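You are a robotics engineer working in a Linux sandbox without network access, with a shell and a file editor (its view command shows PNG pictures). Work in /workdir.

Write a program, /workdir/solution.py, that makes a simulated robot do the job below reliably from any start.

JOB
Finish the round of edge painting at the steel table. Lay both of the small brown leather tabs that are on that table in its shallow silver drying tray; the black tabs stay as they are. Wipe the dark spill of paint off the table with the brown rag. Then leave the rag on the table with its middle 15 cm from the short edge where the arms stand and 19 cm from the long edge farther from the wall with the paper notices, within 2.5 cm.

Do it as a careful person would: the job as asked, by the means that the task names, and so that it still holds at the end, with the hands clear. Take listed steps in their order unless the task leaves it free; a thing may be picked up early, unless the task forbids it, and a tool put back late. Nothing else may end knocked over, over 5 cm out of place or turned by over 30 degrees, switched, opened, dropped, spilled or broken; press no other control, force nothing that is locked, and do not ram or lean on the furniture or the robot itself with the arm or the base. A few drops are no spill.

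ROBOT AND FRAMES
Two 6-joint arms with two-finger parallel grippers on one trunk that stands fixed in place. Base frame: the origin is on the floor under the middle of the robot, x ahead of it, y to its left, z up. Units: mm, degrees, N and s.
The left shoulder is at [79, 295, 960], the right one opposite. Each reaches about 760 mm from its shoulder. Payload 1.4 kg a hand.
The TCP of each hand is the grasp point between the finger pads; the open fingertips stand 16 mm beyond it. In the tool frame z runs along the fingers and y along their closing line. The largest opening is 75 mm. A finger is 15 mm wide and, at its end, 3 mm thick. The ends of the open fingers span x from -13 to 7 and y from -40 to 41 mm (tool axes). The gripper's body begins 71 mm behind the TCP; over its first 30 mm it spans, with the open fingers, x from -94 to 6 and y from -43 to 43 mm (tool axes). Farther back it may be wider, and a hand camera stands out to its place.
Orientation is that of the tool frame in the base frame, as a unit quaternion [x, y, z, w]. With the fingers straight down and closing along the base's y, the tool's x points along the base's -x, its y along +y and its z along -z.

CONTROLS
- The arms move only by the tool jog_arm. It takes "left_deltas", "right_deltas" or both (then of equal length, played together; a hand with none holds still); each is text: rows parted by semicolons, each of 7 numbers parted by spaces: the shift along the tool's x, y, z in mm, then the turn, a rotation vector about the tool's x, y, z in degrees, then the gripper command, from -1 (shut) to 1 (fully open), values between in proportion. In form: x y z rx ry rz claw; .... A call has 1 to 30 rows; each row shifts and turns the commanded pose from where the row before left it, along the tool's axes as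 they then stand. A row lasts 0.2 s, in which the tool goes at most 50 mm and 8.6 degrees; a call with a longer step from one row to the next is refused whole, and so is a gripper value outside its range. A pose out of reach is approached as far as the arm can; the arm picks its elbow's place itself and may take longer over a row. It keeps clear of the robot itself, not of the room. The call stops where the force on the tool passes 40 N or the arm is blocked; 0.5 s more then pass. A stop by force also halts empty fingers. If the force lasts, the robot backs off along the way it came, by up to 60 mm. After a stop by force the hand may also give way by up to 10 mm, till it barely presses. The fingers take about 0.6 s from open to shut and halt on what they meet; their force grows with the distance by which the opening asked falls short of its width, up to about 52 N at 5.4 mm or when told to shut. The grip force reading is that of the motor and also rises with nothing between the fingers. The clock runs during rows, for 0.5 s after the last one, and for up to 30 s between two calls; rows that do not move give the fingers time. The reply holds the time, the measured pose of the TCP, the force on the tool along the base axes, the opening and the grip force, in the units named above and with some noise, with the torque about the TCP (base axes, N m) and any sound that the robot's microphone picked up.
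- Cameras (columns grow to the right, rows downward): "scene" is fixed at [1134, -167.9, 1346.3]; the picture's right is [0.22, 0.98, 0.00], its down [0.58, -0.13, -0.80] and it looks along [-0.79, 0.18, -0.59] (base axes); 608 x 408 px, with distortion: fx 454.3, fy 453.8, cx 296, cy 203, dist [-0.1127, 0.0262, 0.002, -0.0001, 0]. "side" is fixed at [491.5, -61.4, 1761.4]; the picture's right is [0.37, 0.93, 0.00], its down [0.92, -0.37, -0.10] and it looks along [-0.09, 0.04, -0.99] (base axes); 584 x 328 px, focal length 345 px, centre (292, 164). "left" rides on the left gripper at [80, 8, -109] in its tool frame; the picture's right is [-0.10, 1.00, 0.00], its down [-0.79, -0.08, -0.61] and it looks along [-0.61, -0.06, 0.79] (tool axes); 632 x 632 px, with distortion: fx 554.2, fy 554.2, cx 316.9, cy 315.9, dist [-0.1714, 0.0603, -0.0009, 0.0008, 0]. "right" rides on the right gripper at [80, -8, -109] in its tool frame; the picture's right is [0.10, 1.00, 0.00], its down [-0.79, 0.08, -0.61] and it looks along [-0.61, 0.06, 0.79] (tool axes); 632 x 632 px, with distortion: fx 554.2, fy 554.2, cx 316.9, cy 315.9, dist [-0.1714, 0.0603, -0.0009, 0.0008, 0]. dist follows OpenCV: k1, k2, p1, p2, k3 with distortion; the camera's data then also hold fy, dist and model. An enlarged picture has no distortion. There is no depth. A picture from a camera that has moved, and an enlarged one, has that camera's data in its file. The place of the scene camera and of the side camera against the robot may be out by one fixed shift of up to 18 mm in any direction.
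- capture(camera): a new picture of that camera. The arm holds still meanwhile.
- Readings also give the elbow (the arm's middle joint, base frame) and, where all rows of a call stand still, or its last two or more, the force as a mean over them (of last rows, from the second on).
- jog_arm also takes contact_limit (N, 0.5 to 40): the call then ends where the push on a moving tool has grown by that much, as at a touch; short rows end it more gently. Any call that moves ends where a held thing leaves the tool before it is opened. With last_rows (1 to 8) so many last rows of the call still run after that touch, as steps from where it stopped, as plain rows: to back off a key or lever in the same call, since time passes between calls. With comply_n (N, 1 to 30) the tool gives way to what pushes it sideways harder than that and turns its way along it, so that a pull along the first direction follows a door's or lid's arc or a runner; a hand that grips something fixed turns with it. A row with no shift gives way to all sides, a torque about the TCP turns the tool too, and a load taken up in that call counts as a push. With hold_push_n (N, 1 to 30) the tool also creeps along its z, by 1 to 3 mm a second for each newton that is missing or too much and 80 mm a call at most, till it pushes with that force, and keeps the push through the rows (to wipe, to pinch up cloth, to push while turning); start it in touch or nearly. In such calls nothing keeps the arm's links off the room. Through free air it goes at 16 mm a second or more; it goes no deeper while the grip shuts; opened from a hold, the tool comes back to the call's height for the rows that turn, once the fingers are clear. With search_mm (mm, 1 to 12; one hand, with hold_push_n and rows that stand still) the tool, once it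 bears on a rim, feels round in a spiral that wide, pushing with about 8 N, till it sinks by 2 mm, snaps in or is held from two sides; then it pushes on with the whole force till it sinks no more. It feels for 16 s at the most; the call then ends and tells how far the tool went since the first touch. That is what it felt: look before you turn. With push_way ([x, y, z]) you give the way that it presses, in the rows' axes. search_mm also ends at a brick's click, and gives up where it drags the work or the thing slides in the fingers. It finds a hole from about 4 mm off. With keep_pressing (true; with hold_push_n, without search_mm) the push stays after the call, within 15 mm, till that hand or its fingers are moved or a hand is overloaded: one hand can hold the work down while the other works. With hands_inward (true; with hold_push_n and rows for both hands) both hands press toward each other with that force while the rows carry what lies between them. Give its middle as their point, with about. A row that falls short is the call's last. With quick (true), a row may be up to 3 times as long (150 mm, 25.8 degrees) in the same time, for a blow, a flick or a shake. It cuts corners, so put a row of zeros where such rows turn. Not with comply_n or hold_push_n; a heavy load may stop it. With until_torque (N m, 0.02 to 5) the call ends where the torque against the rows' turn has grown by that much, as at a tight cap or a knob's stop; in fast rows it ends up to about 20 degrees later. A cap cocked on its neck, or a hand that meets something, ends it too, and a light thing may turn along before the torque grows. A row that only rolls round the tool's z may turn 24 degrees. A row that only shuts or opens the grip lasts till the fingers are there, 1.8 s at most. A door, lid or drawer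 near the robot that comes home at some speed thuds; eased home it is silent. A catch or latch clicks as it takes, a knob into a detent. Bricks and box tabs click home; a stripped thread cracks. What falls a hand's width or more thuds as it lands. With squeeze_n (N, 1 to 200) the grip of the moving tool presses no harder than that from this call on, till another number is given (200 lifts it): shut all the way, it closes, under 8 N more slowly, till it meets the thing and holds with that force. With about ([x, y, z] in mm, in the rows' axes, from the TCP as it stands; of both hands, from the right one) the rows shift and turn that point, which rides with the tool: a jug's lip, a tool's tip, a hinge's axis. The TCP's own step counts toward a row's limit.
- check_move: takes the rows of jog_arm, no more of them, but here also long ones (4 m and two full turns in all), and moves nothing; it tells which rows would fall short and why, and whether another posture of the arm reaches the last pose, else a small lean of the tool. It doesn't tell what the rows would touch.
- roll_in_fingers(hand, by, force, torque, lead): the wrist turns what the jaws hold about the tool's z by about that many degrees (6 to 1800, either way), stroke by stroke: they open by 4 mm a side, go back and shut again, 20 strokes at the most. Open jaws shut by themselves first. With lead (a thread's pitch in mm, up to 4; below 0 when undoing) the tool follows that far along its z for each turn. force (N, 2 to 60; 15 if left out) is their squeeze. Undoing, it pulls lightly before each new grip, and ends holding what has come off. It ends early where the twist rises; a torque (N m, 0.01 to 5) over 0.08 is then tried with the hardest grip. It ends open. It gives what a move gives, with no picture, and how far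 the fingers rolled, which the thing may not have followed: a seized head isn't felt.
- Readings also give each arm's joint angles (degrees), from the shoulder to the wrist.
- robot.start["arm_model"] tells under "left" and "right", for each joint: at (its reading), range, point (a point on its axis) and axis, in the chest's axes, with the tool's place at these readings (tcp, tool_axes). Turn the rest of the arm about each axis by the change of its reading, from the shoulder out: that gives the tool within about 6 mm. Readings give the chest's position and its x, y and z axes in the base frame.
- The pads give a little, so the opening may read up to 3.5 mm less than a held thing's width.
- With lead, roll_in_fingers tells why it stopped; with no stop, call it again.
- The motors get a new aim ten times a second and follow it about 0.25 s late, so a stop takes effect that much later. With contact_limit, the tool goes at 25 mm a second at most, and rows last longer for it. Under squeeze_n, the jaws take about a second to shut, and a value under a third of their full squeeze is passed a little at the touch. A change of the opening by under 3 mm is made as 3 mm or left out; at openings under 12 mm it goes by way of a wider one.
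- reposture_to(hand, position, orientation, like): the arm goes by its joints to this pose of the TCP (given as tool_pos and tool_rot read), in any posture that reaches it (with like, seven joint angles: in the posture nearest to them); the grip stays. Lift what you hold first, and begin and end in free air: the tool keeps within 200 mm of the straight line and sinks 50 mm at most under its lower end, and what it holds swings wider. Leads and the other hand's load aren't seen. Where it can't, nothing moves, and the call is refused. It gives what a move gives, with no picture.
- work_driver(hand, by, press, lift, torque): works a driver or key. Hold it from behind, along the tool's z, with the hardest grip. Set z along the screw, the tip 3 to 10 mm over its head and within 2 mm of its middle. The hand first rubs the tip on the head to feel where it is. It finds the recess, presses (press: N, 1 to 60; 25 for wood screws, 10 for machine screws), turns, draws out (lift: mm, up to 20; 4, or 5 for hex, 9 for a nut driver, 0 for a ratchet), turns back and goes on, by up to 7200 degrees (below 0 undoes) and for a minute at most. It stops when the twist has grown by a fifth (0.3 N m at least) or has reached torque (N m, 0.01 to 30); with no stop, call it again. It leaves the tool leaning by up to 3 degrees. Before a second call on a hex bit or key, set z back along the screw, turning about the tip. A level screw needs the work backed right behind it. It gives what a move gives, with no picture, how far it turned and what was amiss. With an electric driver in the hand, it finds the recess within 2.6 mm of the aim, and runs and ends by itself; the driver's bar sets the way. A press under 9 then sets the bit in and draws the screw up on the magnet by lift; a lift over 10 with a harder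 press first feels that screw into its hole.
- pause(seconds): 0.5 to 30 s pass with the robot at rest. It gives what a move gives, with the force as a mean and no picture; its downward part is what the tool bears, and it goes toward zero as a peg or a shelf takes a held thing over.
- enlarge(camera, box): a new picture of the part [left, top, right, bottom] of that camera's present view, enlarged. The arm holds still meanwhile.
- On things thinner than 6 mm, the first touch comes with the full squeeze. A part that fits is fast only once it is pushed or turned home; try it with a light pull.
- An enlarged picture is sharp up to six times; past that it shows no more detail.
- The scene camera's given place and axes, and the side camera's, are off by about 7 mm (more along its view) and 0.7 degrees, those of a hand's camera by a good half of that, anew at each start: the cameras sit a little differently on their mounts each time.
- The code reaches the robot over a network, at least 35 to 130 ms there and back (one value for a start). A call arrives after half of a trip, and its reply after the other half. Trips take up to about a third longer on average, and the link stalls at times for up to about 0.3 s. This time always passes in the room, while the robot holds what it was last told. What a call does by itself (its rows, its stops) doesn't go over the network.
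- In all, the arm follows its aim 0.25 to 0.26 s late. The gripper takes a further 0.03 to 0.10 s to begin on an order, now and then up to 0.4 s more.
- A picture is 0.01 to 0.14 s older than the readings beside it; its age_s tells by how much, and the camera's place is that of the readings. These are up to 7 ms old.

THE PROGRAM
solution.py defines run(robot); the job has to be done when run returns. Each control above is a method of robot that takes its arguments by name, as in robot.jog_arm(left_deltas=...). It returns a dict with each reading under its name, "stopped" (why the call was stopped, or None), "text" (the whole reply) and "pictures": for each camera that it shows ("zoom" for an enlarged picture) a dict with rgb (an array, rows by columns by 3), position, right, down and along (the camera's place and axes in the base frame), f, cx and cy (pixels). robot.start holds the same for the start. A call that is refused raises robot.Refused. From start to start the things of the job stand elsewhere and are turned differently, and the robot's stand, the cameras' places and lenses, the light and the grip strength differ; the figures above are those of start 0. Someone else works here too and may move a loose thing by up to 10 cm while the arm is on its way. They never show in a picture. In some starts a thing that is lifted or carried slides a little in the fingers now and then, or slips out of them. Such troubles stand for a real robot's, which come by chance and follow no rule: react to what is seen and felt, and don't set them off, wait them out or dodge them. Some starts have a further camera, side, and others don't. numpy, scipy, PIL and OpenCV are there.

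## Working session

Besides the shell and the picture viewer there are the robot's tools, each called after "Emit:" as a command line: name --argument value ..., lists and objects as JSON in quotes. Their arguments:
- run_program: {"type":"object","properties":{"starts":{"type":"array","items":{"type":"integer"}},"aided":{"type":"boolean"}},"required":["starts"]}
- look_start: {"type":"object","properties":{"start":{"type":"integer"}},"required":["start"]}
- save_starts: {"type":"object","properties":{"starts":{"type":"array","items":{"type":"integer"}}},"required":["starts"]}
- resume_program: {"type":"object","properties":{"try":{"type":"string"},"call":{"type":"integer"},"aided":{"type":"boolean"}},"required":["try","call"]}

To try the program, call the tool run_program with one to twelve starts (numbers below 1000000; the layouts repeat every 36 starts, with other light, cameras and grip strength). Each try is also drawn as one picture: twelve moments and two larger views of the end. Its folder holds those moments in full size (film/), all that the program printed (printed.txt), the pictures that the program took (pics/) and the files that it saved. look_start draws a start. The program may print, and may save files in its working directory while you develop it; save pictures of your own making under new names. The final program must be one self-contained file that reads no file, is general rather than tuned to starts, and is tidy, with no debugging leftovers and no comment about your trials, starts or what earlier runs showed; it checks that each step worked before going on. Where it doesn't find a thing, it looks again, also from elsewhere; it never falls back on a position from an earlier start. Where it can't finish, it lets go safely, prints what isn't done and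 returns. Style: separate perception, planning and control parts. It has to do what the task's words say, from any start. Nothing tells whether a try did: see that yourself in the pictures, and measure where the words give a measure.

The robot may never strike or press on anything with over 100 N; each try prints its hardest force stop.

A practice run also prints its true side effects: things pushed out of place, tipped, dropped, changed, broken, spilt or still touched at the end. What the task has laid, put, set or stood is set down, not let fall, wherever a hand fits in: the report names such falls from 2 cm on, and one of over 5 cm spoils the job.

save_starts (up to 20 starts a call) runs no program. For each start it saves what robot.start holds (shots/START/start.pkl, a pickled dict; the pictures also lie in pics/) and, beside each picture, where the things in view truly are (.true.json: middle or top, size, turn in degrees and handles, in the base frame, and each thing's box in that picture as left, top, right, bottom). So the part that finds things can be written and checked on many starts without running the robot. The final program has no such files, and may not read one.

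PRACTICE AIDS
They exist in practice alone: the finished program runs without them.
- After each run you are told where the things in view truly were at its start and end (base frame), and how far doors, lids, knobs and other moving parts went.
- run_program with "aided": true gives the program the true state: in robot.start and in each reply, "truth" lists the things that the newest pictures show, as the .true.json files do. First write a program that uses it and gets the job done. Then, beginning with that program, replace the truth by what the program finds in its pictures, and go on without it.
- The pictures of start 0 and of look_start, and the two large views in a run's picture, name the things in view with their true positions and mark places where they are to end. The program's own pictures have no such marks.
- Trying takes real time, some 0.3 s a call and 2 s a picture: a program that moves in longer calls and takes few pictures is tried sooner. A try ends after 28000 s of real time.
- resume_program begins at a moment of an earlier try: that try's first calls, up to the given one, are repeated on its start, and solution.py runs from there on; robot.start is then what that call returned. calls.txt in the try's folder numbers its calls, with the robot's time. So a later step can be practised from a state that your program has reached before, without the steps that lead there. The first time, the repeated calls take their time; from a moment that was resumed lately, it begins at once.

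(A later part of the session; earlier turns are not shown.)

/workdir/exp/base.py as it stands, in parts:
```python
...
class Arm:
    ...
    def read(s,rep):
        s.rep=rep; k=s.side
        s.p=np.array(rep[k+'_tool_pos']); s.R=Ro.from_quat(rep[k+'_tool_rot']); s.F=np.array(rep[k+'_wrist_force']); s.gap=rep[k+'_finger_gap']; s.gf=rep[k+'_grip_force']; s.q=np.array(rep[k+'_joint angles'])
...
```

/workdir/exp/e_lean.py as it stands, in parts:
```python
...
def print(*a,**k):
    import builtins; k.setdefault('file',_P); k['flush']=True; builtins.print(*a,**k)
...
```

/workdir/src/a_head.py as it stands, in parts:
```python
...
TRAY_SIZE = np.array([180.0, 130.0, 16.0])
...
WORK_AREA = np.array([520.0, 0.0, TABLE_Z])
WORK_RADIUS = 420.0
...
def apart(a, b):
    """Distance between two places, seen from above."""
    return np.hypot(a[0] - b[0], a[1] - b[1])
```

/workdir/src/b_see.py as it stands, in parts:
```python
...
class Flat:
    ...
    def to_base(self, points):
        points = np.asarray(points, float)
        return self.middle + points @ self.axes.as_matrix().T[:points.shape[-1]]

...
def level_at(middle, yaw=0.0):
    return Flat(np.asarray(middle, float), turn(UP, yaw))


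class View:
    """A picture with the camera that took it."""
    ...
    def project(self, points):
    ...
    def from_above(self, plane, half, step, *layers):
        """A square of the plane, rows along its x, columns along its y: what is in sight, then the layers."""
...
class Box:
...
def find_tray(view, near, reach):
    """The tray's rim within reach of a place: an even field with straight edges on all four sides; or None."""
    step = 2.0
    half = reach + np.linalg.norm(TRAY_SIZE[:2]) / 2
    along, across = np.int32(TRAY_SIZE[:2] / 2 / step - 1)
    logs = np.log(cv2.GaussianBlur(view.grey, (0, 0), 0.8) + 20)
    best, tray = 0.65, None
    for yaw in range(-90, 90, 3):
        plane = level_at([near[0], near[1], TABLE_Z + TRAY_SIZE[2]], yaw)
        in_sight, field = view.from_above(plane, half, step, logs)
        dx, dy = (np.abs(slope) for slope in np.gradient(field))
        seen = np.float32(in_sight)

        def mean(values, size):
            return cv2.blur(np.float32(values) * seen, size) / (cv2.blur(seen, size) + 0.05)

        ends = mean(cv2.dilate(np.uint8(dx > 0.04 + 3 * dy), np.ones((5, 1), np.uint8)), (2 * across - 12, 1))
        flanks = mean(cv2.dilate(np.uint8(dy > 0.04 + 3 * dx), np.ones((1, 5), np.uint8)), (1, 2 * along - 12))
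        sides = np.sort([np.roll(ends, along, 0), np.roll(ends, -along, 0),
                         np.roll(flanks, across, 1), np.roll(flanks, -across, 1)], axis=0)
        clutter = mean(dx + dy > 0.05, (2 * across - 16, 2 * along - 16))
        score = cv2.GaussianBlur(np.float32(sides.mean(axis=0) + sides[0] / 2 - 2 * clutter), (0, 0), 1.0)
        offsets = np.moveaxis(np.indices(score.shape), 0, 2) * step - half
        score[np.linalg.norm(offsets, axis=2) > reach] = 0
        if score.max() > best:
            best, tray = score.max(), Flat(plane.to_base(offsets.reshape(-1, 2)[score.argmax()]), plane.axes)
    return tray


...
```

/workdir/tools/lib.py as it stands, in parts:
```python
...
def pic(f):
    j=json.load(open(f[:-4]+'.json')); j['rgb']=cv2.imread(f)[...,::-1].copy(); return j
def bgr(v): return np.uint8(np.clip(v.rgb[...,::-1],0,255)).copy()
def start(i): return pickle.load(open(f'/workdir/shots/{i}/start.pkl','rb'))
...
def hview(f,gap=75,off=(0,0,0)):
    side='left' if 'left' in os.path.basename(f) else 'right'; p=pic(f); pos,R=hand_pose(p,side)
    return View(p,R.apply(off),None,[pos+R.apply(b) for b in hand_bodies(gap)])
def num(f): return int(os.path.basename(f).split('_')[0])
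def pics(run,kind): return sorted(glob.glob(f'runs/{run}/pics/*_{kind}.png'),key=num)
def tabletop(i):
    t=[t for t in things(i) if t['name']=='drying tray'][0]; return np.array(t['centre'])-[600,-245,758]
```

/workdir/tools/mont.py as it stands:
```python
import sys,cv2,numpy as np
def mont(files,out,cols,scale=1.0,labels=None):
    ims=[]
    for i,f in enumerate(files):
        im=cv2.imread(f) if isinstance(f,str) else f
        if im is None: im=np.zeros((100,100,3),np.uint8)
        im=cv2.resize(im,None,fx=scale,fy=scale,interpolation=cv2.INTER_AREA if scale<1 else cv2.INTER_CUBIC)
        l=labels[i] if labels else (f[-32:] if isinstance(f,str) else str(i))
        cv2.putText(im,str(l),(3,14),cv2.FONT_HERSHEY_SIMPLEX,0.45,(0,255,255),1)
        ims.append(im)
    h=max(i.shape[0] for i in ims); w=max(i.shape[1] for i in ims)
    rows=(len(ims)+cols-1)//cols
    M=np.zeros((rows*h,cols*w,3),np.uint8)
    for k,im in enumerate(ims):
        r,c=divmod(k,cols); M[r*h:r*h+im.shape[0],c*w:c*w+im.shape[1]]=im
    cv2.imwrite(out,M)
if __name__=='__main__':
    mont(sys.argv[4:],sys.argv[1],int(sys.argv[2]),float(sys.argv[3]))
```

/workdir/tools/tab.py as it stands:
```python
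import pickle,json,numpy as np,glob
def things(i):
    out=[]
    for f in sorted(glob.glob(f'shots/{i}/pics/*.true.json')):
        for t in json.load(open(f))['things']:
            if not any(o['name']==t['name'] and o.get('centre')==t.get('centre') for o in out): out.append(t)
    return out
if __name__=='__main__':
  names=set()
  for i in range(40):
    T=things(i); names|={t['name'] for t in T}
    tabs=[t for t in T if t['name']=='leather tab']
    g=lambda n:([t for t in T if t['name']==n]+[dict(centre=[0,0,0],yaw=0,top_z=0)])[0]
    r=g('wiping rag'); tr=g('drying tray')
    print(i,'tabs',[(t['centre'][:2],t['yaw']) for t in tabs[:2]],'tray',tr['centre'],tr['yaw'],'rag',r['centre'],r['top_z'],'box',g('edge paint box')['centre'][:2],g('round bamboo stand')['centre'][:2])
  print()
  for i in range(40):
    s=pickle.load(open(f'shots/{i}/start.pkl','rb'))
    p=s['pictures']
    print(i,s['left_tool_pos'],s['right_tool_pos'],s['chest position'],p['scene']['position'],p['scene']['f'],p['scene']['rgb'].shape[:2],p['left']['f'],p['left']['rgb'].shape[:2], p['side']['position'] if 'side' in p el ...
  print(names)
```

Emit:
run_program --starts '[5,7,10,12,14,15]'

```text
start 5: the program ran to its end; ended at 297 s after 291 calls; force stops 0; side effects: none; picture: runs/030_start5/film.png
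truly, at the start (base frame, mm): leather tab middle [367.0, -85.0, 751.0], turned -106.0 degrees; drying tray middle [600.0, -245.0, 758.0], turned 0.0 degrees; leather tab middle [422.0, -15.0, 751.0], turned -90.0 degrees; wiping rag middle [436.0, 143.0, 760.0], its own corners [[357.0, 187.0, 759.0], [362.0, 91.0, 762.0], [510.0, 70.0, 757.0], [502.0, 163.0, 760.0]], 39% lying open; steel table top [930.0, 80.0, 750.0], turned -90.0 degrees; pink paint box flap middle [364.0, -152.0, 807.0], turned to -0.0 degrees (shut 0.0, open 115.0); leather tab middle [340.0, -68.0, 751.0], turned -58.0 degrees; edge paint box middle [360.0, -194.0, 788.0], turned -95.0 degrees; pink box roller middle [358.0, -224.0, 794.0], turned to 0.0 degrees (shut 0.0, open 360.0); leather tab middle [324.0, 7.0, 751.0], turned -88.0 degrees; leather tab middle [346.0, 14.0, 751.0], turned -66.0 degrees; leather tab middle [370.0, 3.0, 751.0], turned -68.0 degrees; round bamboo stand middle [374.0, -198.0, 759.0], turned -90.0 degrees; leather tab middle [419.0, -96.0, 754.0], turned -45.0 degrees; leather tab middle [423.0, -82.0, 753.0], turned -13.0 degrees; leather tab middle [432.0, -75.0, 759.0], turned 2.0 degrees
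truly, at the end (base frame, mm): leather tab middle [616.0, -261.0, 753.0], turned -175.0 degrees; drying tray middle [597.0, -251.0, 758.0], turned 0.0 degrees; leather tab middle [556.0, -251.0, 753.0], turned -172.0 degrees; wiping rag middle [450.0, 275.0, 760.0], its own corners [[377.0, 323.0, 759.0], [374.0, 224.0, 762.0], [520.0, 203.0, 761.0], [516.0, 295.0, 759.0]], 40% lying open; steel table top [930.0, 80.0, 750.0], turned -90.0 degrees; pink box roller middle [358.0, -224.0, 794.0], turned to 0.0 degrees (shut 0.0, open 360.0); edge paint box middle [360.0, -194.0, 788.0], turned -95.0 degrees; round bamboo stand middle [374.0, -198.0, 759.0], turned -90.0 degrees; pink paint box flap middle [364.0, -152.0, 807.0], turned to -0.0 degrees (shut 0.0, open 115.0); leather tab middle [444.0, -136.0, 755.0], turned -35.0 degrees; leather tab middle [460.0, -144.0, 761.0], turned 11.0 degrees; leather tab middle [470.0, -153.0, 753.0], turned 18.0 degrees; leather tab middle [484.0, -164.0, 753.0], turned -30.0 degrees; leather tab middle [425.0, -118.0, 755.0], turned -63.0 degrees; leather tab middle [473.0, -146.0, 759.0], turned -12.0 degrees; leather tab middle [439.0, -123.0, 752.0], turned 10.0 degrees
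truly, parts that move: pink paint box flap turns from 0 (shut) to 115 (open) degrees: -0 at the start, -0 to -0 on the way, -0 at the end; pink box roller turns from 0 (shut) to 360 (open) degrees: 0 at the start, 0 to 0 on the way, 0 at the end
Done.
t 296.9 calls 291

start 7: the program ran to its end; ended at 301 s after 294 calls; force stops 0; side effects: none; picture: runs/030_start7/film.png
truly, at the start (base frame, mm): leather tab middle [372.0, -35.0, 751.0], turned 171.0 degrees; drying tray middle [600.0, -195.0, 758.0], turned 0.0 degrees; leather tab middle [422.0, 35.0, 751.0], turned -90.0 degrees; wiping rag middle [436.0, 193.0, 760.0], its own corners [[357.0, 237.0, 759.0], [362.0, 141.0, 762.0], [510.0, 120.0, 757.0], [502.0, 213.0, 760.0]], 39% lying open; steel table top [930.0, 130.0, 750.0], turned -90.0 degrees; pink box roller middle [358.0, -174.0, 794.0], turned to 0.0 degrees (shut 0.0, open 360.0); leather tab middle [347.0, 64.0, 751.0], turned -66.0 degrees; leather tab middle [499.0, 126.0, 751.0], turned -45.0 degrees; leather tab middle [324.0, 57.0, 751.0], turned -88.0 degrees; leather tab middle [439.0, 77.0, 751.0], turned -40.0 degrees; leather tab middle [370.0, 53.0, 751.0], turned -68.0 degrees; edge paint box middle [360.0, -144.0, 788.0], turned -95.0 degrees; leather tab middle [447.0, 64.0, 753.0], turned -79.0 degrees; leather tab middle [470.0, 75.0, 752.0], turned 75.0 degrees; leather tab middle [482.0, 80.0, 754.0], turned 33.0 degrees; leather tab middle [519.0, 92.0, 758.0], turned 1.0 degrees
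truly, at the end (base frame, mm): leather tab middle [564.0, -202.0, 753.0], turned -169.0 degrees; drying tray middle [600.0, -199.0, 758.0], turned 0.0 degrees; leather tab middle [610.0, -202.0, 753.0], turned -174.0 degrees; wiping rag middle [435.0, 331.0, 760.0], its own corners [[355.0, 373.0, 759.0], [366.0, 272.0, 758.0], [516.0, 265.0, 759.0], [499.0, 354.0, 759.0]], 41% lying open; steel table top [930.0, 130.0, 750.0], turned -90.0 degrees; pink box roller middle [358.0, -174.0, 794.0], turned to 0.0 degrees (shut 0.0, open 360.0); edge paint box middle [360.0, -144.0, 788.0], turned -95.0 degrees; round bamboo stand middle [374.0, -149.0, 759.0], turned -90.0 degrees; pink paint box flap middle [364.0, -102.0, 807.0], turned to -0.0 degrees (shut 0.0, open 115.0); leather tab middle [347.0, 64.0, 751.0], turned -66.0 degrees; leather tab middle [324.0, 57.0, 751.0], turned -88.0 degrees; leather tab middle [370.0, 53.0, 751.0], turned -68.0 degrees; leather tab middle [499.0, 124.0, 751.0], turned -44.0 degrees; leather tab middle [460.0, -94.0, 761.0], turned 11.0 degrees; leather tab middle [484.0, -114.0, 753.0], turned -30.0 degrees; leather tab middle [444.0, -86.0, 755.0], turned -35.0 degrees
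truly, parts that move: pink box roller turns from 0 (shut) to 360 (open) degrees: 0 at the start, 0 to 0 on the way, 0 at the end; pink paint box flap turns from 0 (shut) to 115 (open) degrees: -0 at the start, -0 to -0 on the way, -0 at the end
Done.
t 300.8 calls 294

start 10: the program ran to its end; ended at 305 s after 333 calls; force stops 0; side effects: none; picture: runs/030_start10/film.png
truly, at the start (base frame, mm): leather tab middle [424.0, -24.0, 751.0], turned 59.0 degrees; drying tray middle [650.0, -195.0, 758.0], turned 0.0 degrees; leather tab middle [457.0, 43.0, 751.0], turned 166.0 degrees; wiping rag middle [486.0, 193.0, 760.0], its own corners [[407.0, 237.0, 759.0], [412.0, 141.0, 762.0], [560.0, 120.0, 757.0], [552.0, 213.0, 760.0]], 39% lying open; steel table top [980.0, 130.0, 750.0], turned -90.0 degrees; pink box roller middle [408.0, -174.0, 794.0], turned to 0.0 degrees (shut 0.0, open 360.0); leather tab middle [374.0, 57.0, 751.0], turned -88.0 degrees; leather tab middle [397.0, 64.0, 751.0], turned -66.0 degrees; leather tab middle [420.0, 53.0, 751.0], turned -68.0 degrees; edge paint box middle [410.0, -144.0, 788.0], turned -95.0 degrees; leather tab middle [489.0, 77.0, 751.0], turned -40.0 degrees; round bamboo stand middle [424.0, -149.0, 759.0], turned -90.0 degrees; leather tab middle [497.0, 64.0, 753.0], turned -79.0 degrees; pink paint box flap middle [414.0, -102.0, 807.0], turned to -0.0 degrees (shut 0.0, open 115.0); leather tab middle [549.0, 126.0, 751.0], turned -45.0 degrees; leather tab middle [520.0, 75.0, 752.0], turned 75.0 degrees
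truly, at the end (base frame, mm): leather tab middle [591.0, -211.0, 753.0], turned 10.0 degrees; drying tray middle [650.0, -195.0, 758.0], turned 0.0 degrees; leather tab middle [629.0, -197.0, 753.0], turned -168.0 degrees; wiping rag middle [499.0, 331.0, 760.0], its own corners [[421.0, 374.0, 759.0], [428.0, 274.0, 761.0], [577.0, 264.0, 761.0], [564.0, 356.0, 759.0]], 40% lying open; steel table top [980.0, 130.0, 750.0], turned -90.0 degrees; pink box roller middle [408.0, -174.0, 794.0], turned to 0.0 degrees (shut 0.0, open 360.0); edge paint box middle [410.0, -144.0, 788.0], turned -95.0 degrees; round bamboo stand middle [424.0, -149.0, 759.0], turned -90.0 degrees; pink paint box flap middle [414.0, -102.0, 807.0], turned to -0.0 degrees (shut 0.0, open 115.0); leather tab middle [374.0, 57.0, 751.0], turned -88.0 degrees; leather tab middle [397.0, 64.0, 751.0], turned -66.0 degrees
truly, parts that move: pink box roller turns from 0 (shut) to 360 (open) degrees: 0 at the start, 0 to 0 on the way, 0 at the end; pink paint box flap turns from 0 (shut) to 115 (open) degrees: -0 at the start, -0 to -0 on the way, -0 at the end
Done.
t 305.4 calls 333

start 12: the program ran to its end; ended at 292 s after 306 calls; force stops 0; side effects: none; picture: runs/030_start12/film.png
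truly, at the start (base frame, mm): leather tab middle [442.0, -135.0, 751.0], turned -90.0 degrees; drying tray middle [650.0, -295.0, 758.0], turned 0.0 degrees; leather tab middle [466.0, -58.0, 751.0], turned 145.0 degrees; wiping rag middle [486.0, 93.0, 760.0], its own corners [[407.0, 137.0, 759.0], [412.0, 41.0, 762.0], [560.0, 20.0, 757.0], [552.0, 113.0, 760.0]], 39% lying open; steel table top [980.0, 30.0, 750.0], turned -90.0 degrees; pink paint box flap middle [414.0, -202.0, 807.0], turned to -0.0 degrees (shut 0.0, open 115.0); leather tab middle [390.0, -118.0, 751.0], turned -58.0 degrees; leather tab middle [374.0, -43.0, 751.0], turned -88.0 degrees; edge paint box middle [410.0, -244.0, 788.0], turned -95.0 degrees; leather tab middle [396.0, -36.0, 751.0], turned -66.0 degrees; pink box roller middle [408.0, -274.0, 794.0], turned to 0.0 degrees (shut 0.0, open 360.0); leather tab middle [420.0, -47.0, 751.0], turned -68.0 degrees; leather tab middle [469.0, -146.0, 754.0], turned -45.0 degrees; leather tab middle [482.0, -126.0, 759.0], turned 2.0 degrees; leather tab middle [473.0, -132.0, 753.0], turned -13.0 degrees; leather tab middle [476.0, -102.0, 754.0], turned 37.0 degrees
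truly, at the end (base frame, mm): leather tab middle [655.0, -290.0, 753.0], turned 179.0 degrees; drying tray middle [649.0, -295.0, 758.0], turned 0.0 degrees; leather tab middle [603.0, -294.0, 753.0], turned 180.0 degrees; wiping rag middle [502.0, 226.0, 760.0], its own corners [[428.0, 271.0, 759.0], [429.0, 169.0, 756.0], [575.0, 156.0, 763.0], [570.0, 247.0, 759.0]], 40% lying open; steel table top [980.0, 30.0, 750.0], turned -90.0 degrees; pink box roller middle [408.0, -274.0, 794.0], turned to 0.0 degrees (shut 0.0, open 360.0); edge paint box middle [410.0, -244.0, 788.0], turned -95.0 degrees; pink paint box flap middle [414.0, -202.0, 807.0], turned to -0.0 degrees (shut 0.0, open 115.0); round bamboo stand middle [424.0, -249.0, 759.0], turned -90.0 degrees; leather tab middle [390.0, -118.0, 751.0], turned -58.0 degrees; leather tab middle [494.0, -187.0, 755.0], turned -35.0 degrees; leather tab middle [475.0, -168.0, 755.0], turned -63.0 degrees; leather tab middle [510.0, -194.0, 761.0], turned 11.0 degrees; leather tab middle [489.0, -173.0, 752.0], turned 10.0 degrees; leather tab middle [520.0, -203.0, 753.0], turned 18.0 degrees; leather tab middle [523.0, -196.0, 759.0], turned -12.0 degrees
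truly, parts that move: pink paint box flap turns from 0 (shut) to 115 (open) degrees: -0 at the start, -0 to -0 on the way, -0 at the end; pink box roller turns from 0 (shut) to 360 (open) degrees: 0 at the start, 0 to 0 on the way, 0 at the end
solution.py:1263: RuntimeWarning: invalid value encountered in arccos
  _st=lambda a:f"tip {a.tip} lag {a.pos-a.aim_pos} gap {a.gap} lean {np.degrees(np.arccos(-a.rot.apply(UP)[2])):.0f}"
Done.
t 292.4 calls 306

start 14: the program ran to its end; ended at 1212 s after 1859 calls; force stops 0; side effects: none; picture: runs/030_start14/film.png
truly, at the start (base frame, mm): leather tab middle [342.0, -85.0, 751.0], turned -90.0 degrees; drying tray middle [550.0, -245.0, 758.0], turned 0.0 degrees; leather tab middle [366.0, -8.0, 751.0], turned -145.0 degrees; wiping rag middle [386.0, 143.0, 760.0], its own corners [[307.0, 187.0, 759.0], [312.0, 91.0, 762.0], [460.0, 70.0, 757.0], [452.0, 163.0, 760.0]], 39% lying open; steel table top [880.0, 80.0, 750.0], turned -90.0 degrees; pink box roller middle [308.0, -224.0, 794.0], turned to 0.0 degrees (shut 0.0, open 360.0); leather tab middle [449.0, 76.0, 751.0], turned -45.0 degrees; leather tab middle [389.0, 27.0, 751.0], turned -40.0 degrees; leather tab middle [297.0, 14.0, 751.0], turned -66.0 degrees; leather tab middle [320.0, 3.0, 751.0], turned -68.0 degrees; leather tab middle [274.0, 7.0, 751.0], turned -88.0 degrees; leather tab middle [432.0, 30.0, 754.0], turned 33.0 degrees; leather tab middle [420.0, 25.0, 752.0], turned 75.0 degrees; leather tab middle [397.0, 14.0, 753.0], turned -79.0 degrees; leather tab middle [469.0, 42.0, 758.0], turned 1.0 degrees; edge paint box middle [310.0, -194.0, 788.0], turned -95.0 degrees
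truly, at the end (base frame, mm): leather tab middle [607.0, -227.0, 753.0], turned -87.0 degrees; drying tray middle [547.0, -250.0, 758.0], turned 0.0 degrees; leather tab middle [512.0, -251.0, 753.0], turned -176.0 degrees; wiping rag middle [401.0, 273.0, 760.0], its own corners [[326.0, 319.0, 759.0], [327.0, 219.0, 762.0], [472.0, 201.0, 763.0], [468.0, 293.0, 759.0]], 40% lying open; steel table top [880.0, 80.0, 750.0], turned -90.0 degrees; pink box roller middle [308.0, -224.0, 794.0], turned to 0.0 degrees (shut 0.0, open 360.0); edge paint box middle [310.0, -194.0, 788.0], turned -95.0 degrees; round bamboo stand middle [324.0, -199.0, 759.0], turned -90.0 degrees; pink paint box flap middle [314.0, -152.0, 807.0], turned to -0.0 degrees (shut 0.0, open 115.0); leather tab middle [410.0, -144.0, 761.0], turned 11.0 degrees; leather tab middle [434.0, -164.0, 753.0], turned -30.0 degrees; leather tab middle [394.0, -136.0, 755.0], turned -35.0 degrees; leather tab middle [420.0, -153.0, 753.0], turned 18.0 degrees; leather tab middle [423.0, -146.0, 759.0], turned -12.0 degrees; leather tab middle [375.0, -118.0, 755.0], turned -63.0 degrees; leather tab middle [389.0, -123.0, 752.0], turned 10.0 degrees
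truly, parts that move: pink box roller turns from 0 (shut) to 360 (open) degrees: 0 at the start, 0 to 0 on the way, 0 at the end; pink paint box flap turns from 0 (shut) to 115 (open) degrees: -0 at the start, -0 to -0 on the way, -0 at the end
Tabs: the tray is out of reach.
Tabs: the tray is out of reach.
Tabs: the tray is out of reach.
Tabs: the tray is out of reach.
Tabs: the tray is out of reach.
Tabs: the tray is out of reach.
Tabs: the tray is out of reach.
Tabs: the tray is out of reach.
Tabs: the tray is out of reach.
Tabs: the tray is out of reach.
Tabs: the tray is out of reach.
Tabs: the tray is out of reach.
Not done: not both brown tabs are in the tray.
t 1212.3 calls 1859

start 15: the program ran to its end; ended at 300 s after 278 calls; force stops 0; side effects: none; picture: runs/030_start15/film.png
truly, at the start (base frame, mm): leather tab middle [324.0, -137.0, 751.0], turned 134.0 degrees; drying tray middle [550.0, -295.0, 758.0], turned 0.0 degrees; leather tab middle [372.0, -65.0, 751.0], turned -90.0 degrees; wiping rag middle [386.0, 93.0, 760.0], its own corners [[307.0, 137.0, 759.0], [312.0, 41.0, 762.0], [460.0, 20.0, 757.0], [452.0, 113.0, 760.0]], 39% lying open; steel table top [880.0, 30.0, 750.0], turned -90.0 degrees; pink paint box flap middle [314.0, -202.0, 807.0], turned to -0.0 degrees (shut 0.0, open 115.0); edge paint box middle [310.0, -244.0, 788.0], turned -95.0 degrees; pink box roller middle [308.0, -274.0, 794.0], turned to 0.0 degrees (shut 0.0, open 360.0); leather tab middle [290.0, -118.0, 751.0], turned -58.0 degrees; leather tab middle [382.0, -126.0, 759.0], turned 2.0 degrees; leather tab middle [369.0, -146.0, 754.0], turned -45.0 degrees; leather tab middle [379.0, -128.0, 755.0], turned -7.0 degrees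; leather tab middle [375.0, -168.0, 755.0], turned -63.0 degrees; leather tab middle [393.0, -149.0, 759.0], turned -43.0 degrees; leather tab middle [373.0, -132.0, 753.0], turned -13.0 degrees; leather tab middle [449.0, 26.0, 751.0], turned -45.0 degrees
truly, at the end (base frame, mm): leather tab middle [577.0, -304.0, 753.0], turned 87.0 degrees; drying tray middle [551.0, -302.0, 758.0], turned 0.0 degrees; leather tab middle [521.0, -305.0, 753.0], turned 175.0 degrees; wiping rag middle [400.0, 217.0, 760.0], its own corners [[328.0, 263.0, 759.0], [324.0, 165.0, 766.0], [470.0, 143.0, 763.0], [467.0, 235.0, 759.0]], 40% lying open; steel table top [880.0, 30.0, 750.0], turned -90.0 degrees; pink box roller middle [308.0, -274.0, 794.0], turned to 0.0 degrees (shut 0.0, open 360.0); edge paint box middle [310.0, -244.0, 788.0], turned -95.0 degrees; pink paint box flap middle [314.0, -202.0, 807.0], turned to -0.0 degrees (shut 0.0, open 115.0); round bamboo stand middle [324.0, -249.0, 759.0], turned -90.0 degrees; leather tab middle [410.0, -194.0, 761.0], turned 11.0 degrees; leather tab middle [394.0, -186.0, 755.0], turned -35.0 degrees; leather tab middle [420.0, -203.0, 753.0], turned 18.0 degrees; leather tab middle [434.0, -214.0, 753.0], turned -30.0 degrees; leather tab middle [423.0, -196.0, 759.0], turned -12.0 degrees; leather tab middle [375.0, -168.0, 755.0], turned -63.0 degrees; leather tab middle [418.0, -185.0, 757.0], turned -88.0 degrees
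truly, parts that move: pink paint box flap turns from 0 (shut) to 115 (open) degrees: -0 at the start, -0 to -0 on the way, -0 at the end; pink box roller turns from 0 (shut) to 360 (open) degrees: 0 at the start, 0 to 0 on the way, 0 at the end
Done.
t 300.1 calls 278
```

```bash
cd /workdir; grep -v "sink_to\|set_gap\|travel" runs/030_start14/trace.txt | cut -c1-220 | head -70; echo ...; grep -v "sink_to\|set_gap\|travel" runs/030_start14/trace.txt | cut -c1-200 | grep -n "tabs_in_tray\|carry_over\|let_go" | tail -22
```

```text
[  2    2.0] find_tray -> Flat([ 545. -227.  766.] yaw 0 tilt [0. 0.])
[  3    2.0] tabs_in_tray [] box (array([ 318.3, -170.8,  750. ]), 16491)
[  6    8.3] measure_camera_offset -> None
[ 10   10.8] measure_camera_offset -> [ 2.2 -1.   5. ]
[ 18   16.5] fit_tab -> Flat([368.   -5.3 756.4] yaw 37 tilt [-1.3  0.8])
[ 20   16.5] fit_tab -> Flat([365.7  -3.8 756.3] yaw 36 tilt [-0.  -0.2])
[ 24   20.2] find_tray -> Flat([ 545. -247.  766.] yaw 0 tilt [0. 0.])
[ 27   23.2] find_tray -> Flat([ 546.9 -225.1  766. ] yaw 0 tilt [0. 0.])
[ 28   23.2] find_tray -> Flat([ 543.8 -231.   766. ] yaw -3 tilt [0. 0.])
[ 31   25.9] survey (array([ 316.8, -178.4,  750. ]), 13065)
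[ 32   25.9] choose_pinch Pinch(yaw 0 spot [0. 0.] gap 22.0 m 3.0 lean 0)
[ 35   28.7] fit_tab -> Flat([365.5  -2.9 755.9] yaw 37 tilt [-0.2  0. ])
[ 47   41.4] fit_tab -> Flat([365.1  -2.4 755.3] yaw 37 tilt [-0.2  0. ])
[ 47   41.4] is_over True [ 0.1 -0.7  6.9] Pinch(yaw 0 spot [0. 0.] gap 22.0 m 3.0 lean 0)
[ 58   52.6] reach_round tip [365.7  -1.5 752.6] lag [3.6 2.8 8.4] gap 21.7 lean 1
[ 62   59.0] is_brown_at -> True
[ 62   59.0] pick_up tip [362.4  -5.3 784.5] lag [-2.8 -3.6 -9.5] gap 14.4 lean 1
[ 64   62.0] carry_over tip [ 510.2 -247.2  791.2] lag [ 0.  -0.1  3.2] gap 14.4 lean 1
[ 65   62.0] find_tray -> None
[ 66   62.0] find_tray -> None
[ 85   86.6] let_go None right tip [ 497.8 -248.2  831.1] lag [-1.6  0.4 -7.9] gap 25.1 lean 1
[ 86   86.6] find_tray -> Flat([187. 147. 766.] yaw -90 tilt [0. 0.])
[ 87   86.6] tabs_in_tray [] box (array([ 316.3, -192.8,  750. ]), 16502)
[ 94   92.8] fit_tab -> Flat([ 511.3 -253.   755.6] yaw 7 tilt [0.9 1.3])
[ 97   95.9] survey (array([ 313.1, -181.2,  750. ]), 13636)
[ 98   95.9] choose_pinch Pinch(yaw 0 spot [0. 0.] gap 22.0 m 3.0 lean 0)
[101   99.2] fit_tab -> Flat([ 511.9 -252.3  755.7] yaw 7 tilt [1.  1.4])
[120  119.3] fit_tab -> Flat([ 512.8 -250.4  755. ] yaw 7 tilt [1.  1.4])
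[120  119.3] is_over False [-1.8 -1.7  3.8] Pinch(yaw 0 spot [0. 0.] gap 22.0 m 3.0 lean 0)
[127  124.5] fit_tab -> Flat([ 512.6 -248.7  755. ] yaw 7 tilt [1.  1.4])
[127  124.5] is_over False [ 0.2 -1.6  3.2] Pinch(yaw 0 spot [0. 0.] gap 22.0 m 3.0 lean 0)
[132  127.8] fit_tab -> Flat([ 512.3 -248.5  755. ] yaw 7 tilt [1.  1.4])
[132  127.8] is_over True [ 0.6 -0.4  2.9] Pinch(yaw 0 spot [0. 0.] gap 22.0 m 3.0 lean 0)
[141  137.1] reach_round tip [ 512.9 -248.3  751.8] lag [ 2.2 -1.4 10.3] gap 21.3 lean 1
[145  143.3] is_brown_at -> True
[145  143.3] pick_up tip [ 508.9 -248.7  784.2] lag [-3.6 -1.3 -9.8] gap 14.4 lean 2
[187  143.3] carry_over TROUBLE the tray is out of reach
[204  169.0] let_go None right tip [ 494.3 -251.6  831. ] lag [ 0.3 -2.  -8. ] gap 25.1 lean 1
[205  169.0] find_tray -> Flat([187. 147. 766.] yaw -90 tilt [0. 0.])
[206  169.0] tabs_in_tray [] box (array([ 316.4, -192.8,  750. ]), 16520)
[213  176.3] fit_tab -> Flat([ 510.5 -251.4  755.7] yaw 7 tilt [0.9 1.2])
[216  179.4] survey (array([ 312.5, -181.6,  750. ]), 13823)
[217  179.4] choose_pinch Pinch(yaw 270 spot [ 0. -0.] gap 37.0 m 1.2 lean 0)
[220  183.7] fit_tab -> Flat([ 508.8 -251.4  753.7] yaw 7 tilt [1.5 1.2])
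[234  198.9] fit_tab -> Flat([ 510.  -249.9  753.2] yaw 7 tilt [1.5 1.2])
[234  198.9] is_over False [ 1.4 -1.7  7.3] Pinch(yaw 270 spot [ 0. -0.] gap 37.0 m 1.5 lean 0)
[239  202.2] fit_tab -> Flat([ 509.6 -248.5  753.1] yaw 7 tilt [1.5 1.2])
[239  202.2] is_over True [1.4 0.1 7.7] Pinch(yaw 270 spot [ 0. -0.] gap 37.0 m 1.5 lean 0)
[251  214.4] reach_round tip [ 509.2 -248.4  749.8] lag [ 0.4 -1.4  8.5] gap 37.2 lean 1
[255  220.8] is_brown_at -> True
[255  220.8] pick_up tip [ 507.9 -247.9  783.5] lag [ -3.5  -0.2 -10.5] gap 30.0 lean 3
[297  220.8] carry_over TROUBLE the tray is out of reach
[314  246.7] let_go None right tip [ 494.8 -248.   832.8] lag [-1.6  0.3 -6.2] gap 41.0 lean 2
[315  246.7] find_tray -> Flat([ 545. -249.  766.] yaw 0 tilt [0. 0.])
[316  246.7] tabs_in_tray [array([-40.6,  -9.3, -14. ])] box (array([ 309.7, -186. ,  750. ]), 16309)
[347  269.5] fit_tab -> Flat([341.3 -82.3 755.3] yaw -88 tilt [-0.1  0.5])
[350  272.3] survey (array([ 312.3, -182.9,  750. ]), 13995)
[351  272.3] choose_pinch Pinch(yaw 90 spot [-0.  0.] gap 37.0 m 0.1 lean -12)
[354  275.0] fit_tab -> Flat([339.1 -83.2 753.6] yaw -88 tilt [0.6 1.1])
[364  286.6] fit_tab -> Flat([339.2 -82.4 752.9] yaw -88 tilt [0.6 1.1])
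[364  286.6] is_over True [-0.4 -0.4 11.2] Pinch(yaw 90 spot [-0.  0.] gap 37.0 m 1.5 lean -12)
[378  300.9] reach_round tip [337.  -82.2 751.2] lag [ 0.5  0.8 11.2] gap 35.0 lean 12
[382  307.0] is_brown_at -> True
[382  307.0] pick_up tip [335.1 -82.4 786.2] lag [-2.  -2.1 -7.9] gap 30.0 lean 13
[390  310.6] carry_over tip [ 570.4 -248.6  790.1] lag [0.3 0.4 2. ] gap 30.0 lean 12
[391  310.6] find_tray -> None
[392  310.6] find_tray -> None
[410  334.6] let_go None right tip [ 553.6 -249.3  828.9] lag [ -0.8   0.4 -10.4] gap 40.7 lean 11
[411  334.6] find_tray -> Flat([187. 147. 766.] yaw -90 tilt [0. 0.])
[412  334.6] tabs_in_tray [] box (array([ 316.5, -192.8,  750. ]), 16512)
...
137:[936  617.4] carry_over TROUBLE the tray is out of reach
138:[950  640.2] let_go None right tip [ 580.6 -241.7  832.3] lag [ 0.5  0.6 -7.4] gap 40.7 lean 18
140:[952  640.2] tabs_in_tray [] box (array([ 316.4, -192.8,  750. ]), 16484)
154:[1075  695.7] carry_over TROUBLE the tray is out of reach
155:[1086  715.0] let_go None right tip [ 587.3 -238.7  830.3] lag [ 0.8  0.3 -9.4] gap 41.0 lean 18
157:[1088  715.0] tabs_in_tray [] box (array([ 316.3, -192.9,  750. ]), 16465)
171:[1207  765.5] carry_over TROUBLE the tray is out of reach
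172:[1223  790.3] let_go None right tip [ 589.9 -237.8  830.4] lag [ 0.1  0.6 -9.4] gap 41.0 lean 18
174:[1225  790.3] tabs_in_tray [] box (array([ 316.4, -192.7,  750. ]), 16506)
186:[1340  839.1] carry_over TROUBLE the tray is out of reach
187:[1357  864.4] let_go None right tip [ 589.5 -236.2  829.6] lag [ -0.8   1.4 -10.1] gap 41.0 lean 18
189:[1359  864.4] tabs_in_tray [] box (array([ 316.5, -192.8,  750. ]), 16509)
199:[1473  913.2] carry_over TROUBLE the tray is out of reach
200:[1488  936.7] let_go None right tip [ 590.1 -235.9  831.1] lag [ 0.4  1.6 -8.7] gap 41.0 lean 18
202:[1490  936.7] tabs_in_tray [] box (array([ 316.4, -192.8,  750. ]), 16478)
218:[1611  988.9] carry_over TROUBLE the tray is out of reach
219:[1627 1014.3] let_go None right tip [ 590.2 -231.2  833.7] lag [-2.   0.2 -7.4] gap 41.0 lean 30
221:[1629 1014.3] tabs_in_tray [] box (array([ 316.4, -192.8,  750. ]), 16470)
237:[1741 1067.8] carry_over TROUBLE the tray is out of reach
238:[1755 1090.6] let_go None right tip [ 597.3 -226.1  829.2] lag [ -2.9   1.7 -11.1] gap 41.0 lean 23
259:[1814 1165.2] let_go None left tip [372.  365.6 835.2] lag [-2.6 -1.7 -3.8] gap 59.7 lean 1
274:[1852 1206.5] let_go None left tip [378.  272.  834.5] lag [-2.8  1.3 -4.5] gap 60.0 lean 1
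```

View /workdir/runs/030_start14/film.png

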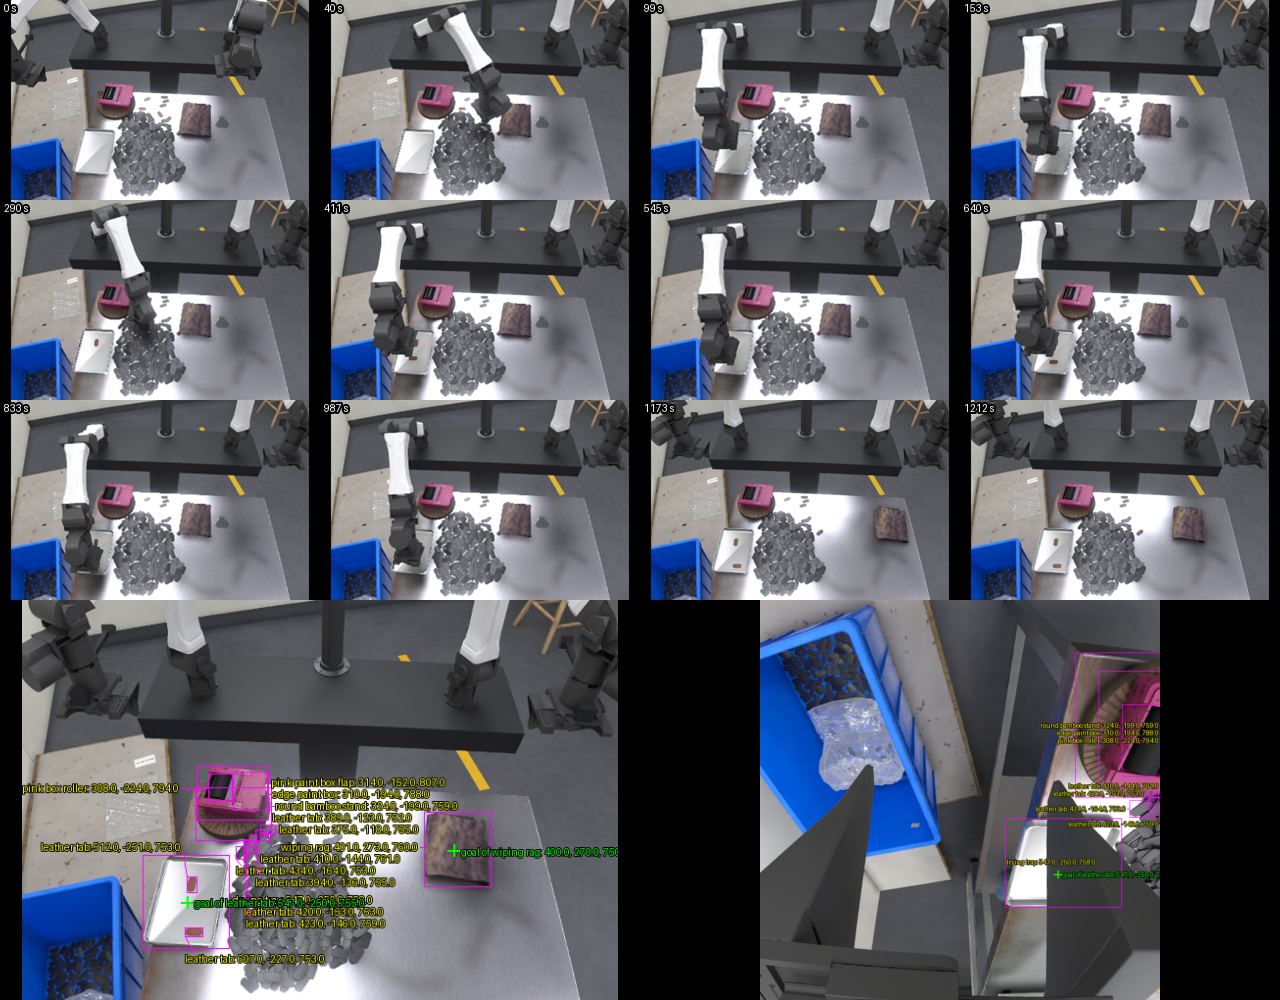

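```bash
cd /workdir; ls runs/030_start14 runs/030_start14/film; ls runs/030_start14/pics | head -40; cat tools/lib.py; sed -n 80,90p runs/030_start14/calls.txt | cut -c1-150
```

```text
runs/030_start14:
calls.txt
film
film.png
pics
printed.txt
solution.py
trace.txt

runs/030_start14/film:
00_0s.png
01_40s.png
02_99s.png
03_153s.png
04_290s.png
05_411s.png
06_545s.png
07_640s.png
08_833s.png
09_987s.png
10_1173s.png
11_1212s.png
000_left.json
000_left.png
000_right.json
000_right.png
000_scene.json
000_scene.png
000_side.json
000_side.png
002_scene.json
002_scene.png
003_zoom.json
003_zoom.png
007_right.json
007_right.png
011_right.json
011_right.png
016_right.json
016_right.png
019_right.json
019_right.png
020_zoom.json
020_zoom.png
021_right.json
021_right.png
022_zoom.json
022_zoom.png
027_right.json
027_right.png
030_scene.json
030_scene.png
031_side.json
031_side.png
034_right.json
034_right.png
038_right.json
038_right.png
039_zoom.json
039_zoom.png
052_right.json
052_right.png
import sys,glob,json,pickle,os; sys.path.insert(0,'/workdir/tools')
from mont import mont
exec(''.join(open(f).read() for f in sorted(glob.glob('/workdir/src/*.py'))))
np.set_printoptions(precision=2,suppress=True,linewidth=200)
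def pic(f):
    j=json.load(open(f[:-4]+'.json')); j['rgb']=cv2.imread(f)[...,::-1].copy(); return j
def bgr(v): return np.uint8(np.clip(v.rgb[...,::-1],0,255)).copy()
def start(i): return pickle.load(open(f'/workdir/shots/{i}/start.pkl','rb'))
from tab import things

_s0=start(0)
def _mount(side):
    p=_s0['pictures'][side]; R=Rotation.from_quat(_s0[side+'_tool_rot']); C=Rotation.from_matrix(np.array([p['right'],p['down'],p['along']]).T)
    return R.inv().apply(np.array(p['position'])-_s0[side+'_tool_pos']),R.inv()*C
def hand_pose(p,side):
    t,M=_mount(side); R=Rotation.from_matrix(np.array([p['right'],p['down'],p['along']]).T)*M.inv()
    return np.array(p['position'])-R.apply(t),R
def hview(f,gap=75,off=(0,0,0)):
    side='left' if 'left' in os.path.basename(f) else 'right'; p=pic(f); pos,R=hand_pose(p,side)
    return View(p,R.apply(off),None,[pos+R.apply(b) for b in hand_bodies(gap)])
def num(f): return int(os.path.basename(f).split('_')[0])
def pics(run,kind): return sorted(glob.glob(f'runs/{run}/pics/*_{kind}.png'),key=num)
def tabletop(i):
    t=[t for t in things(i) if t['name']=='drying tray'][0]; return np.array(t['centre'])-[600,-245,758]
80 79.8 s jog_arm
81 80.8 s jog_arm
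82 81.8 s jog_arm
83 83.8 s jog_arm
84 85.4 s jog_arm
85 86.6 s jog_arm
86 86.7 s capture
87 89.2 s enlarge
88 89.3 s check_move
89 90.9 s jog_arm
90 91.0 s capture
```

```bash
cd /workdir; python3 - <<'E'
exec(open('tools/lib.py').read())
import re
ims=[]
v=View(pic('runs/030_start14/pics/'+[os.path.basename(f) for f in pics('030_start14','scene') if num(f)>84][0]))
t=find_tray(v,WORK_AREA,WORK_RADIUS); im=bgr(v)
if t is not None: cv2.polylines(im,[np.int32(v.project(t.to_base(np.array([[1,1],[1,-1],[-1,-1],[-1,1]])*TRAY_SIZE[:2]/2)))],True,(0,0,255),1)
ims.append(cv2.resize(im,(632,424)))
for r,n in(('030_start14',27),):
    v=hview(f'runs/{r}/pics/{n:03d}_right.png'); ims.append(bgr(v)[:])
cv2.imwrite('view/a.png',np.hstack([np.pad(i,((0,632-i.shape[0]),(0,0),(0,0))) for i in ims]))
E
```

```text
(no output)
```

View /workdir/view/a.png

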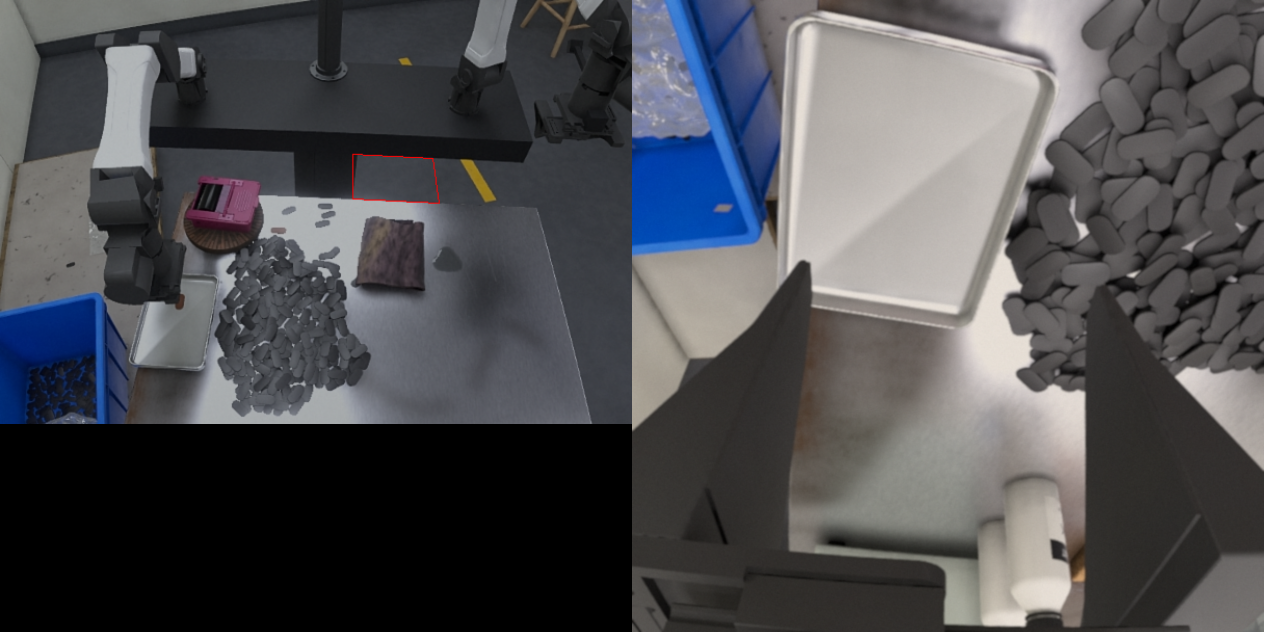

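```bash
cd /workdir; python3 - <<'E'
exec(open('tools/lib.py').read())
res={}
for i in range(40):
    s=start(i); c=np.array([600,-245,752])+tabletop(i)
    for cam in('scene','side'):
        if cam not in s['pictures']: continue
        v=View(s['pictures'][cam]); ins,g=v.from_above(level_at(c),50,2.0,v.grey)
        res.setdefault(cam,[]).append((np.percentile(g,20),np.median(v.grey),np.percentile(v.grey,95)))
for r in glob.glob('runs/030_*'):
    for f in pics(r[5:],'right')[:8]:
        v=hview(f); t=find_tray(v,np.array([600,-245,750.]),90)
        if t is not None:
            ins,g=v.from_above(t,50,2.0,v.grey); res.setdefault('hand',[]).append((np.percentile(g[ins],20),np.median(v.grey),np.percentile(v.grey,95)))
for k,a in res.items():
    a=np.array(a); print(k,len(a),'tray',a[:,0].min(),a[:,0].max(),'/median',(a[:,0]/a[:,1]).min(),'/p95',(a[:,0]/a[:,2]).min())
v=View(pic([f for f in pics('030_start14','scene') if num(f)>84][0])); ins,g=v.from_above(level_at([187,147,766]),50,2.0,v.grey); print(np.median(g),np.median(v.grey),np.percentile(v.grey,95))
E
```

```text
scene 40 tray 136.66667 254.36328 /median 1.1009145 /p95 0.60889375
side 40 tray 70.072914 254.36653 /median 0.883272 /p95 0.302473
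hand 17 tray 150.63333 206.64583 /median 1.3905 /p95 0.69357944
69.57975 64.666664 171.0
```

```bash
cd /workdir; cat > tools/t_tray.py <<'E'
exec(open('tools/lib.py').read())
from multiprocessing import Pool
def one(a):
    i,cam=a; s=start(i); c=np.array([600,-245,752])+tabletop(i)
    v=View(s['pictures'][cam]); t=find_tray(v,WORK_AREA,WORK_RADIUS)
    return None if t is None else int(apart(t.middle,c))
with Pool(8) as p:
    for cam in('scene','side'): print(cam,p.map(one,[(i,cam) for i in range(40)]))
E
nproc; python3 tools/t_tray.py
python3 - <<'E'
p='/workdir/src/b_see.py'
s=open(p).read()
s=s.replace('''an even field with straight edges on all four sides; or None."""''','''a bright, even field with straight edges on all sides; or None."""''')
s=s.replace('''    best, tray = 0.65, None
''','''    dark = np.log(0.48 * np.percentile(view.grey, 95) + 20)
    best, tray = 0.65, None
''')
s=s.replace("clutter = mean(dx + dy > 0.05, (","clutter = mean((dx + dy > 0.05) | (field < dark), (")
open(p,'w').write(s)
E
python3 tools/t_tray.py
```

```text
2
scene [12, 19, 19, 14, 3, 15, 20, 21, 11, 3, 15, 19, 15, 20, 18, 6, 21, 17, 16, 21, 30, 12, 8, 22, 19, 20, 26, 17, 22, 19, 8, 18, 18, 16, 16, 8, 20, 13, 17, 10]
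side [10, 11, 19, 18, 14, 12, 13, 8, 21, 6, 7, 10, 14, 10, 14, 10, 12, 17, 19, 16, 14, 8, 15, 7, 8, 6, 14, 11, 17, 15, 9, 18, 19, None, 3, 26, 17, 13, 14, None]
scene [12, 19, 19, 14, 3, 15, 20, 21, 11, 3, 15, 19, 15, 20, 18, 6, 21, 17, 16, 21, 30, 12, 8, 22, 19, 20, 26, 17, 22, 19, 8, 18, 18, 16, 16, 8, 20, 13, 17, 10]
side [10, 11, 19, 18, 14, 12, 13, 8, 21, 6, 7, 10, 14, 10, 14, 10, 12, 17, 19, 16, 14, 8, 15, 7, 8, 13, 14, 11, 17, 15, 9, 18, 19, None, 3, 26, 17, 13, 14, None]
```

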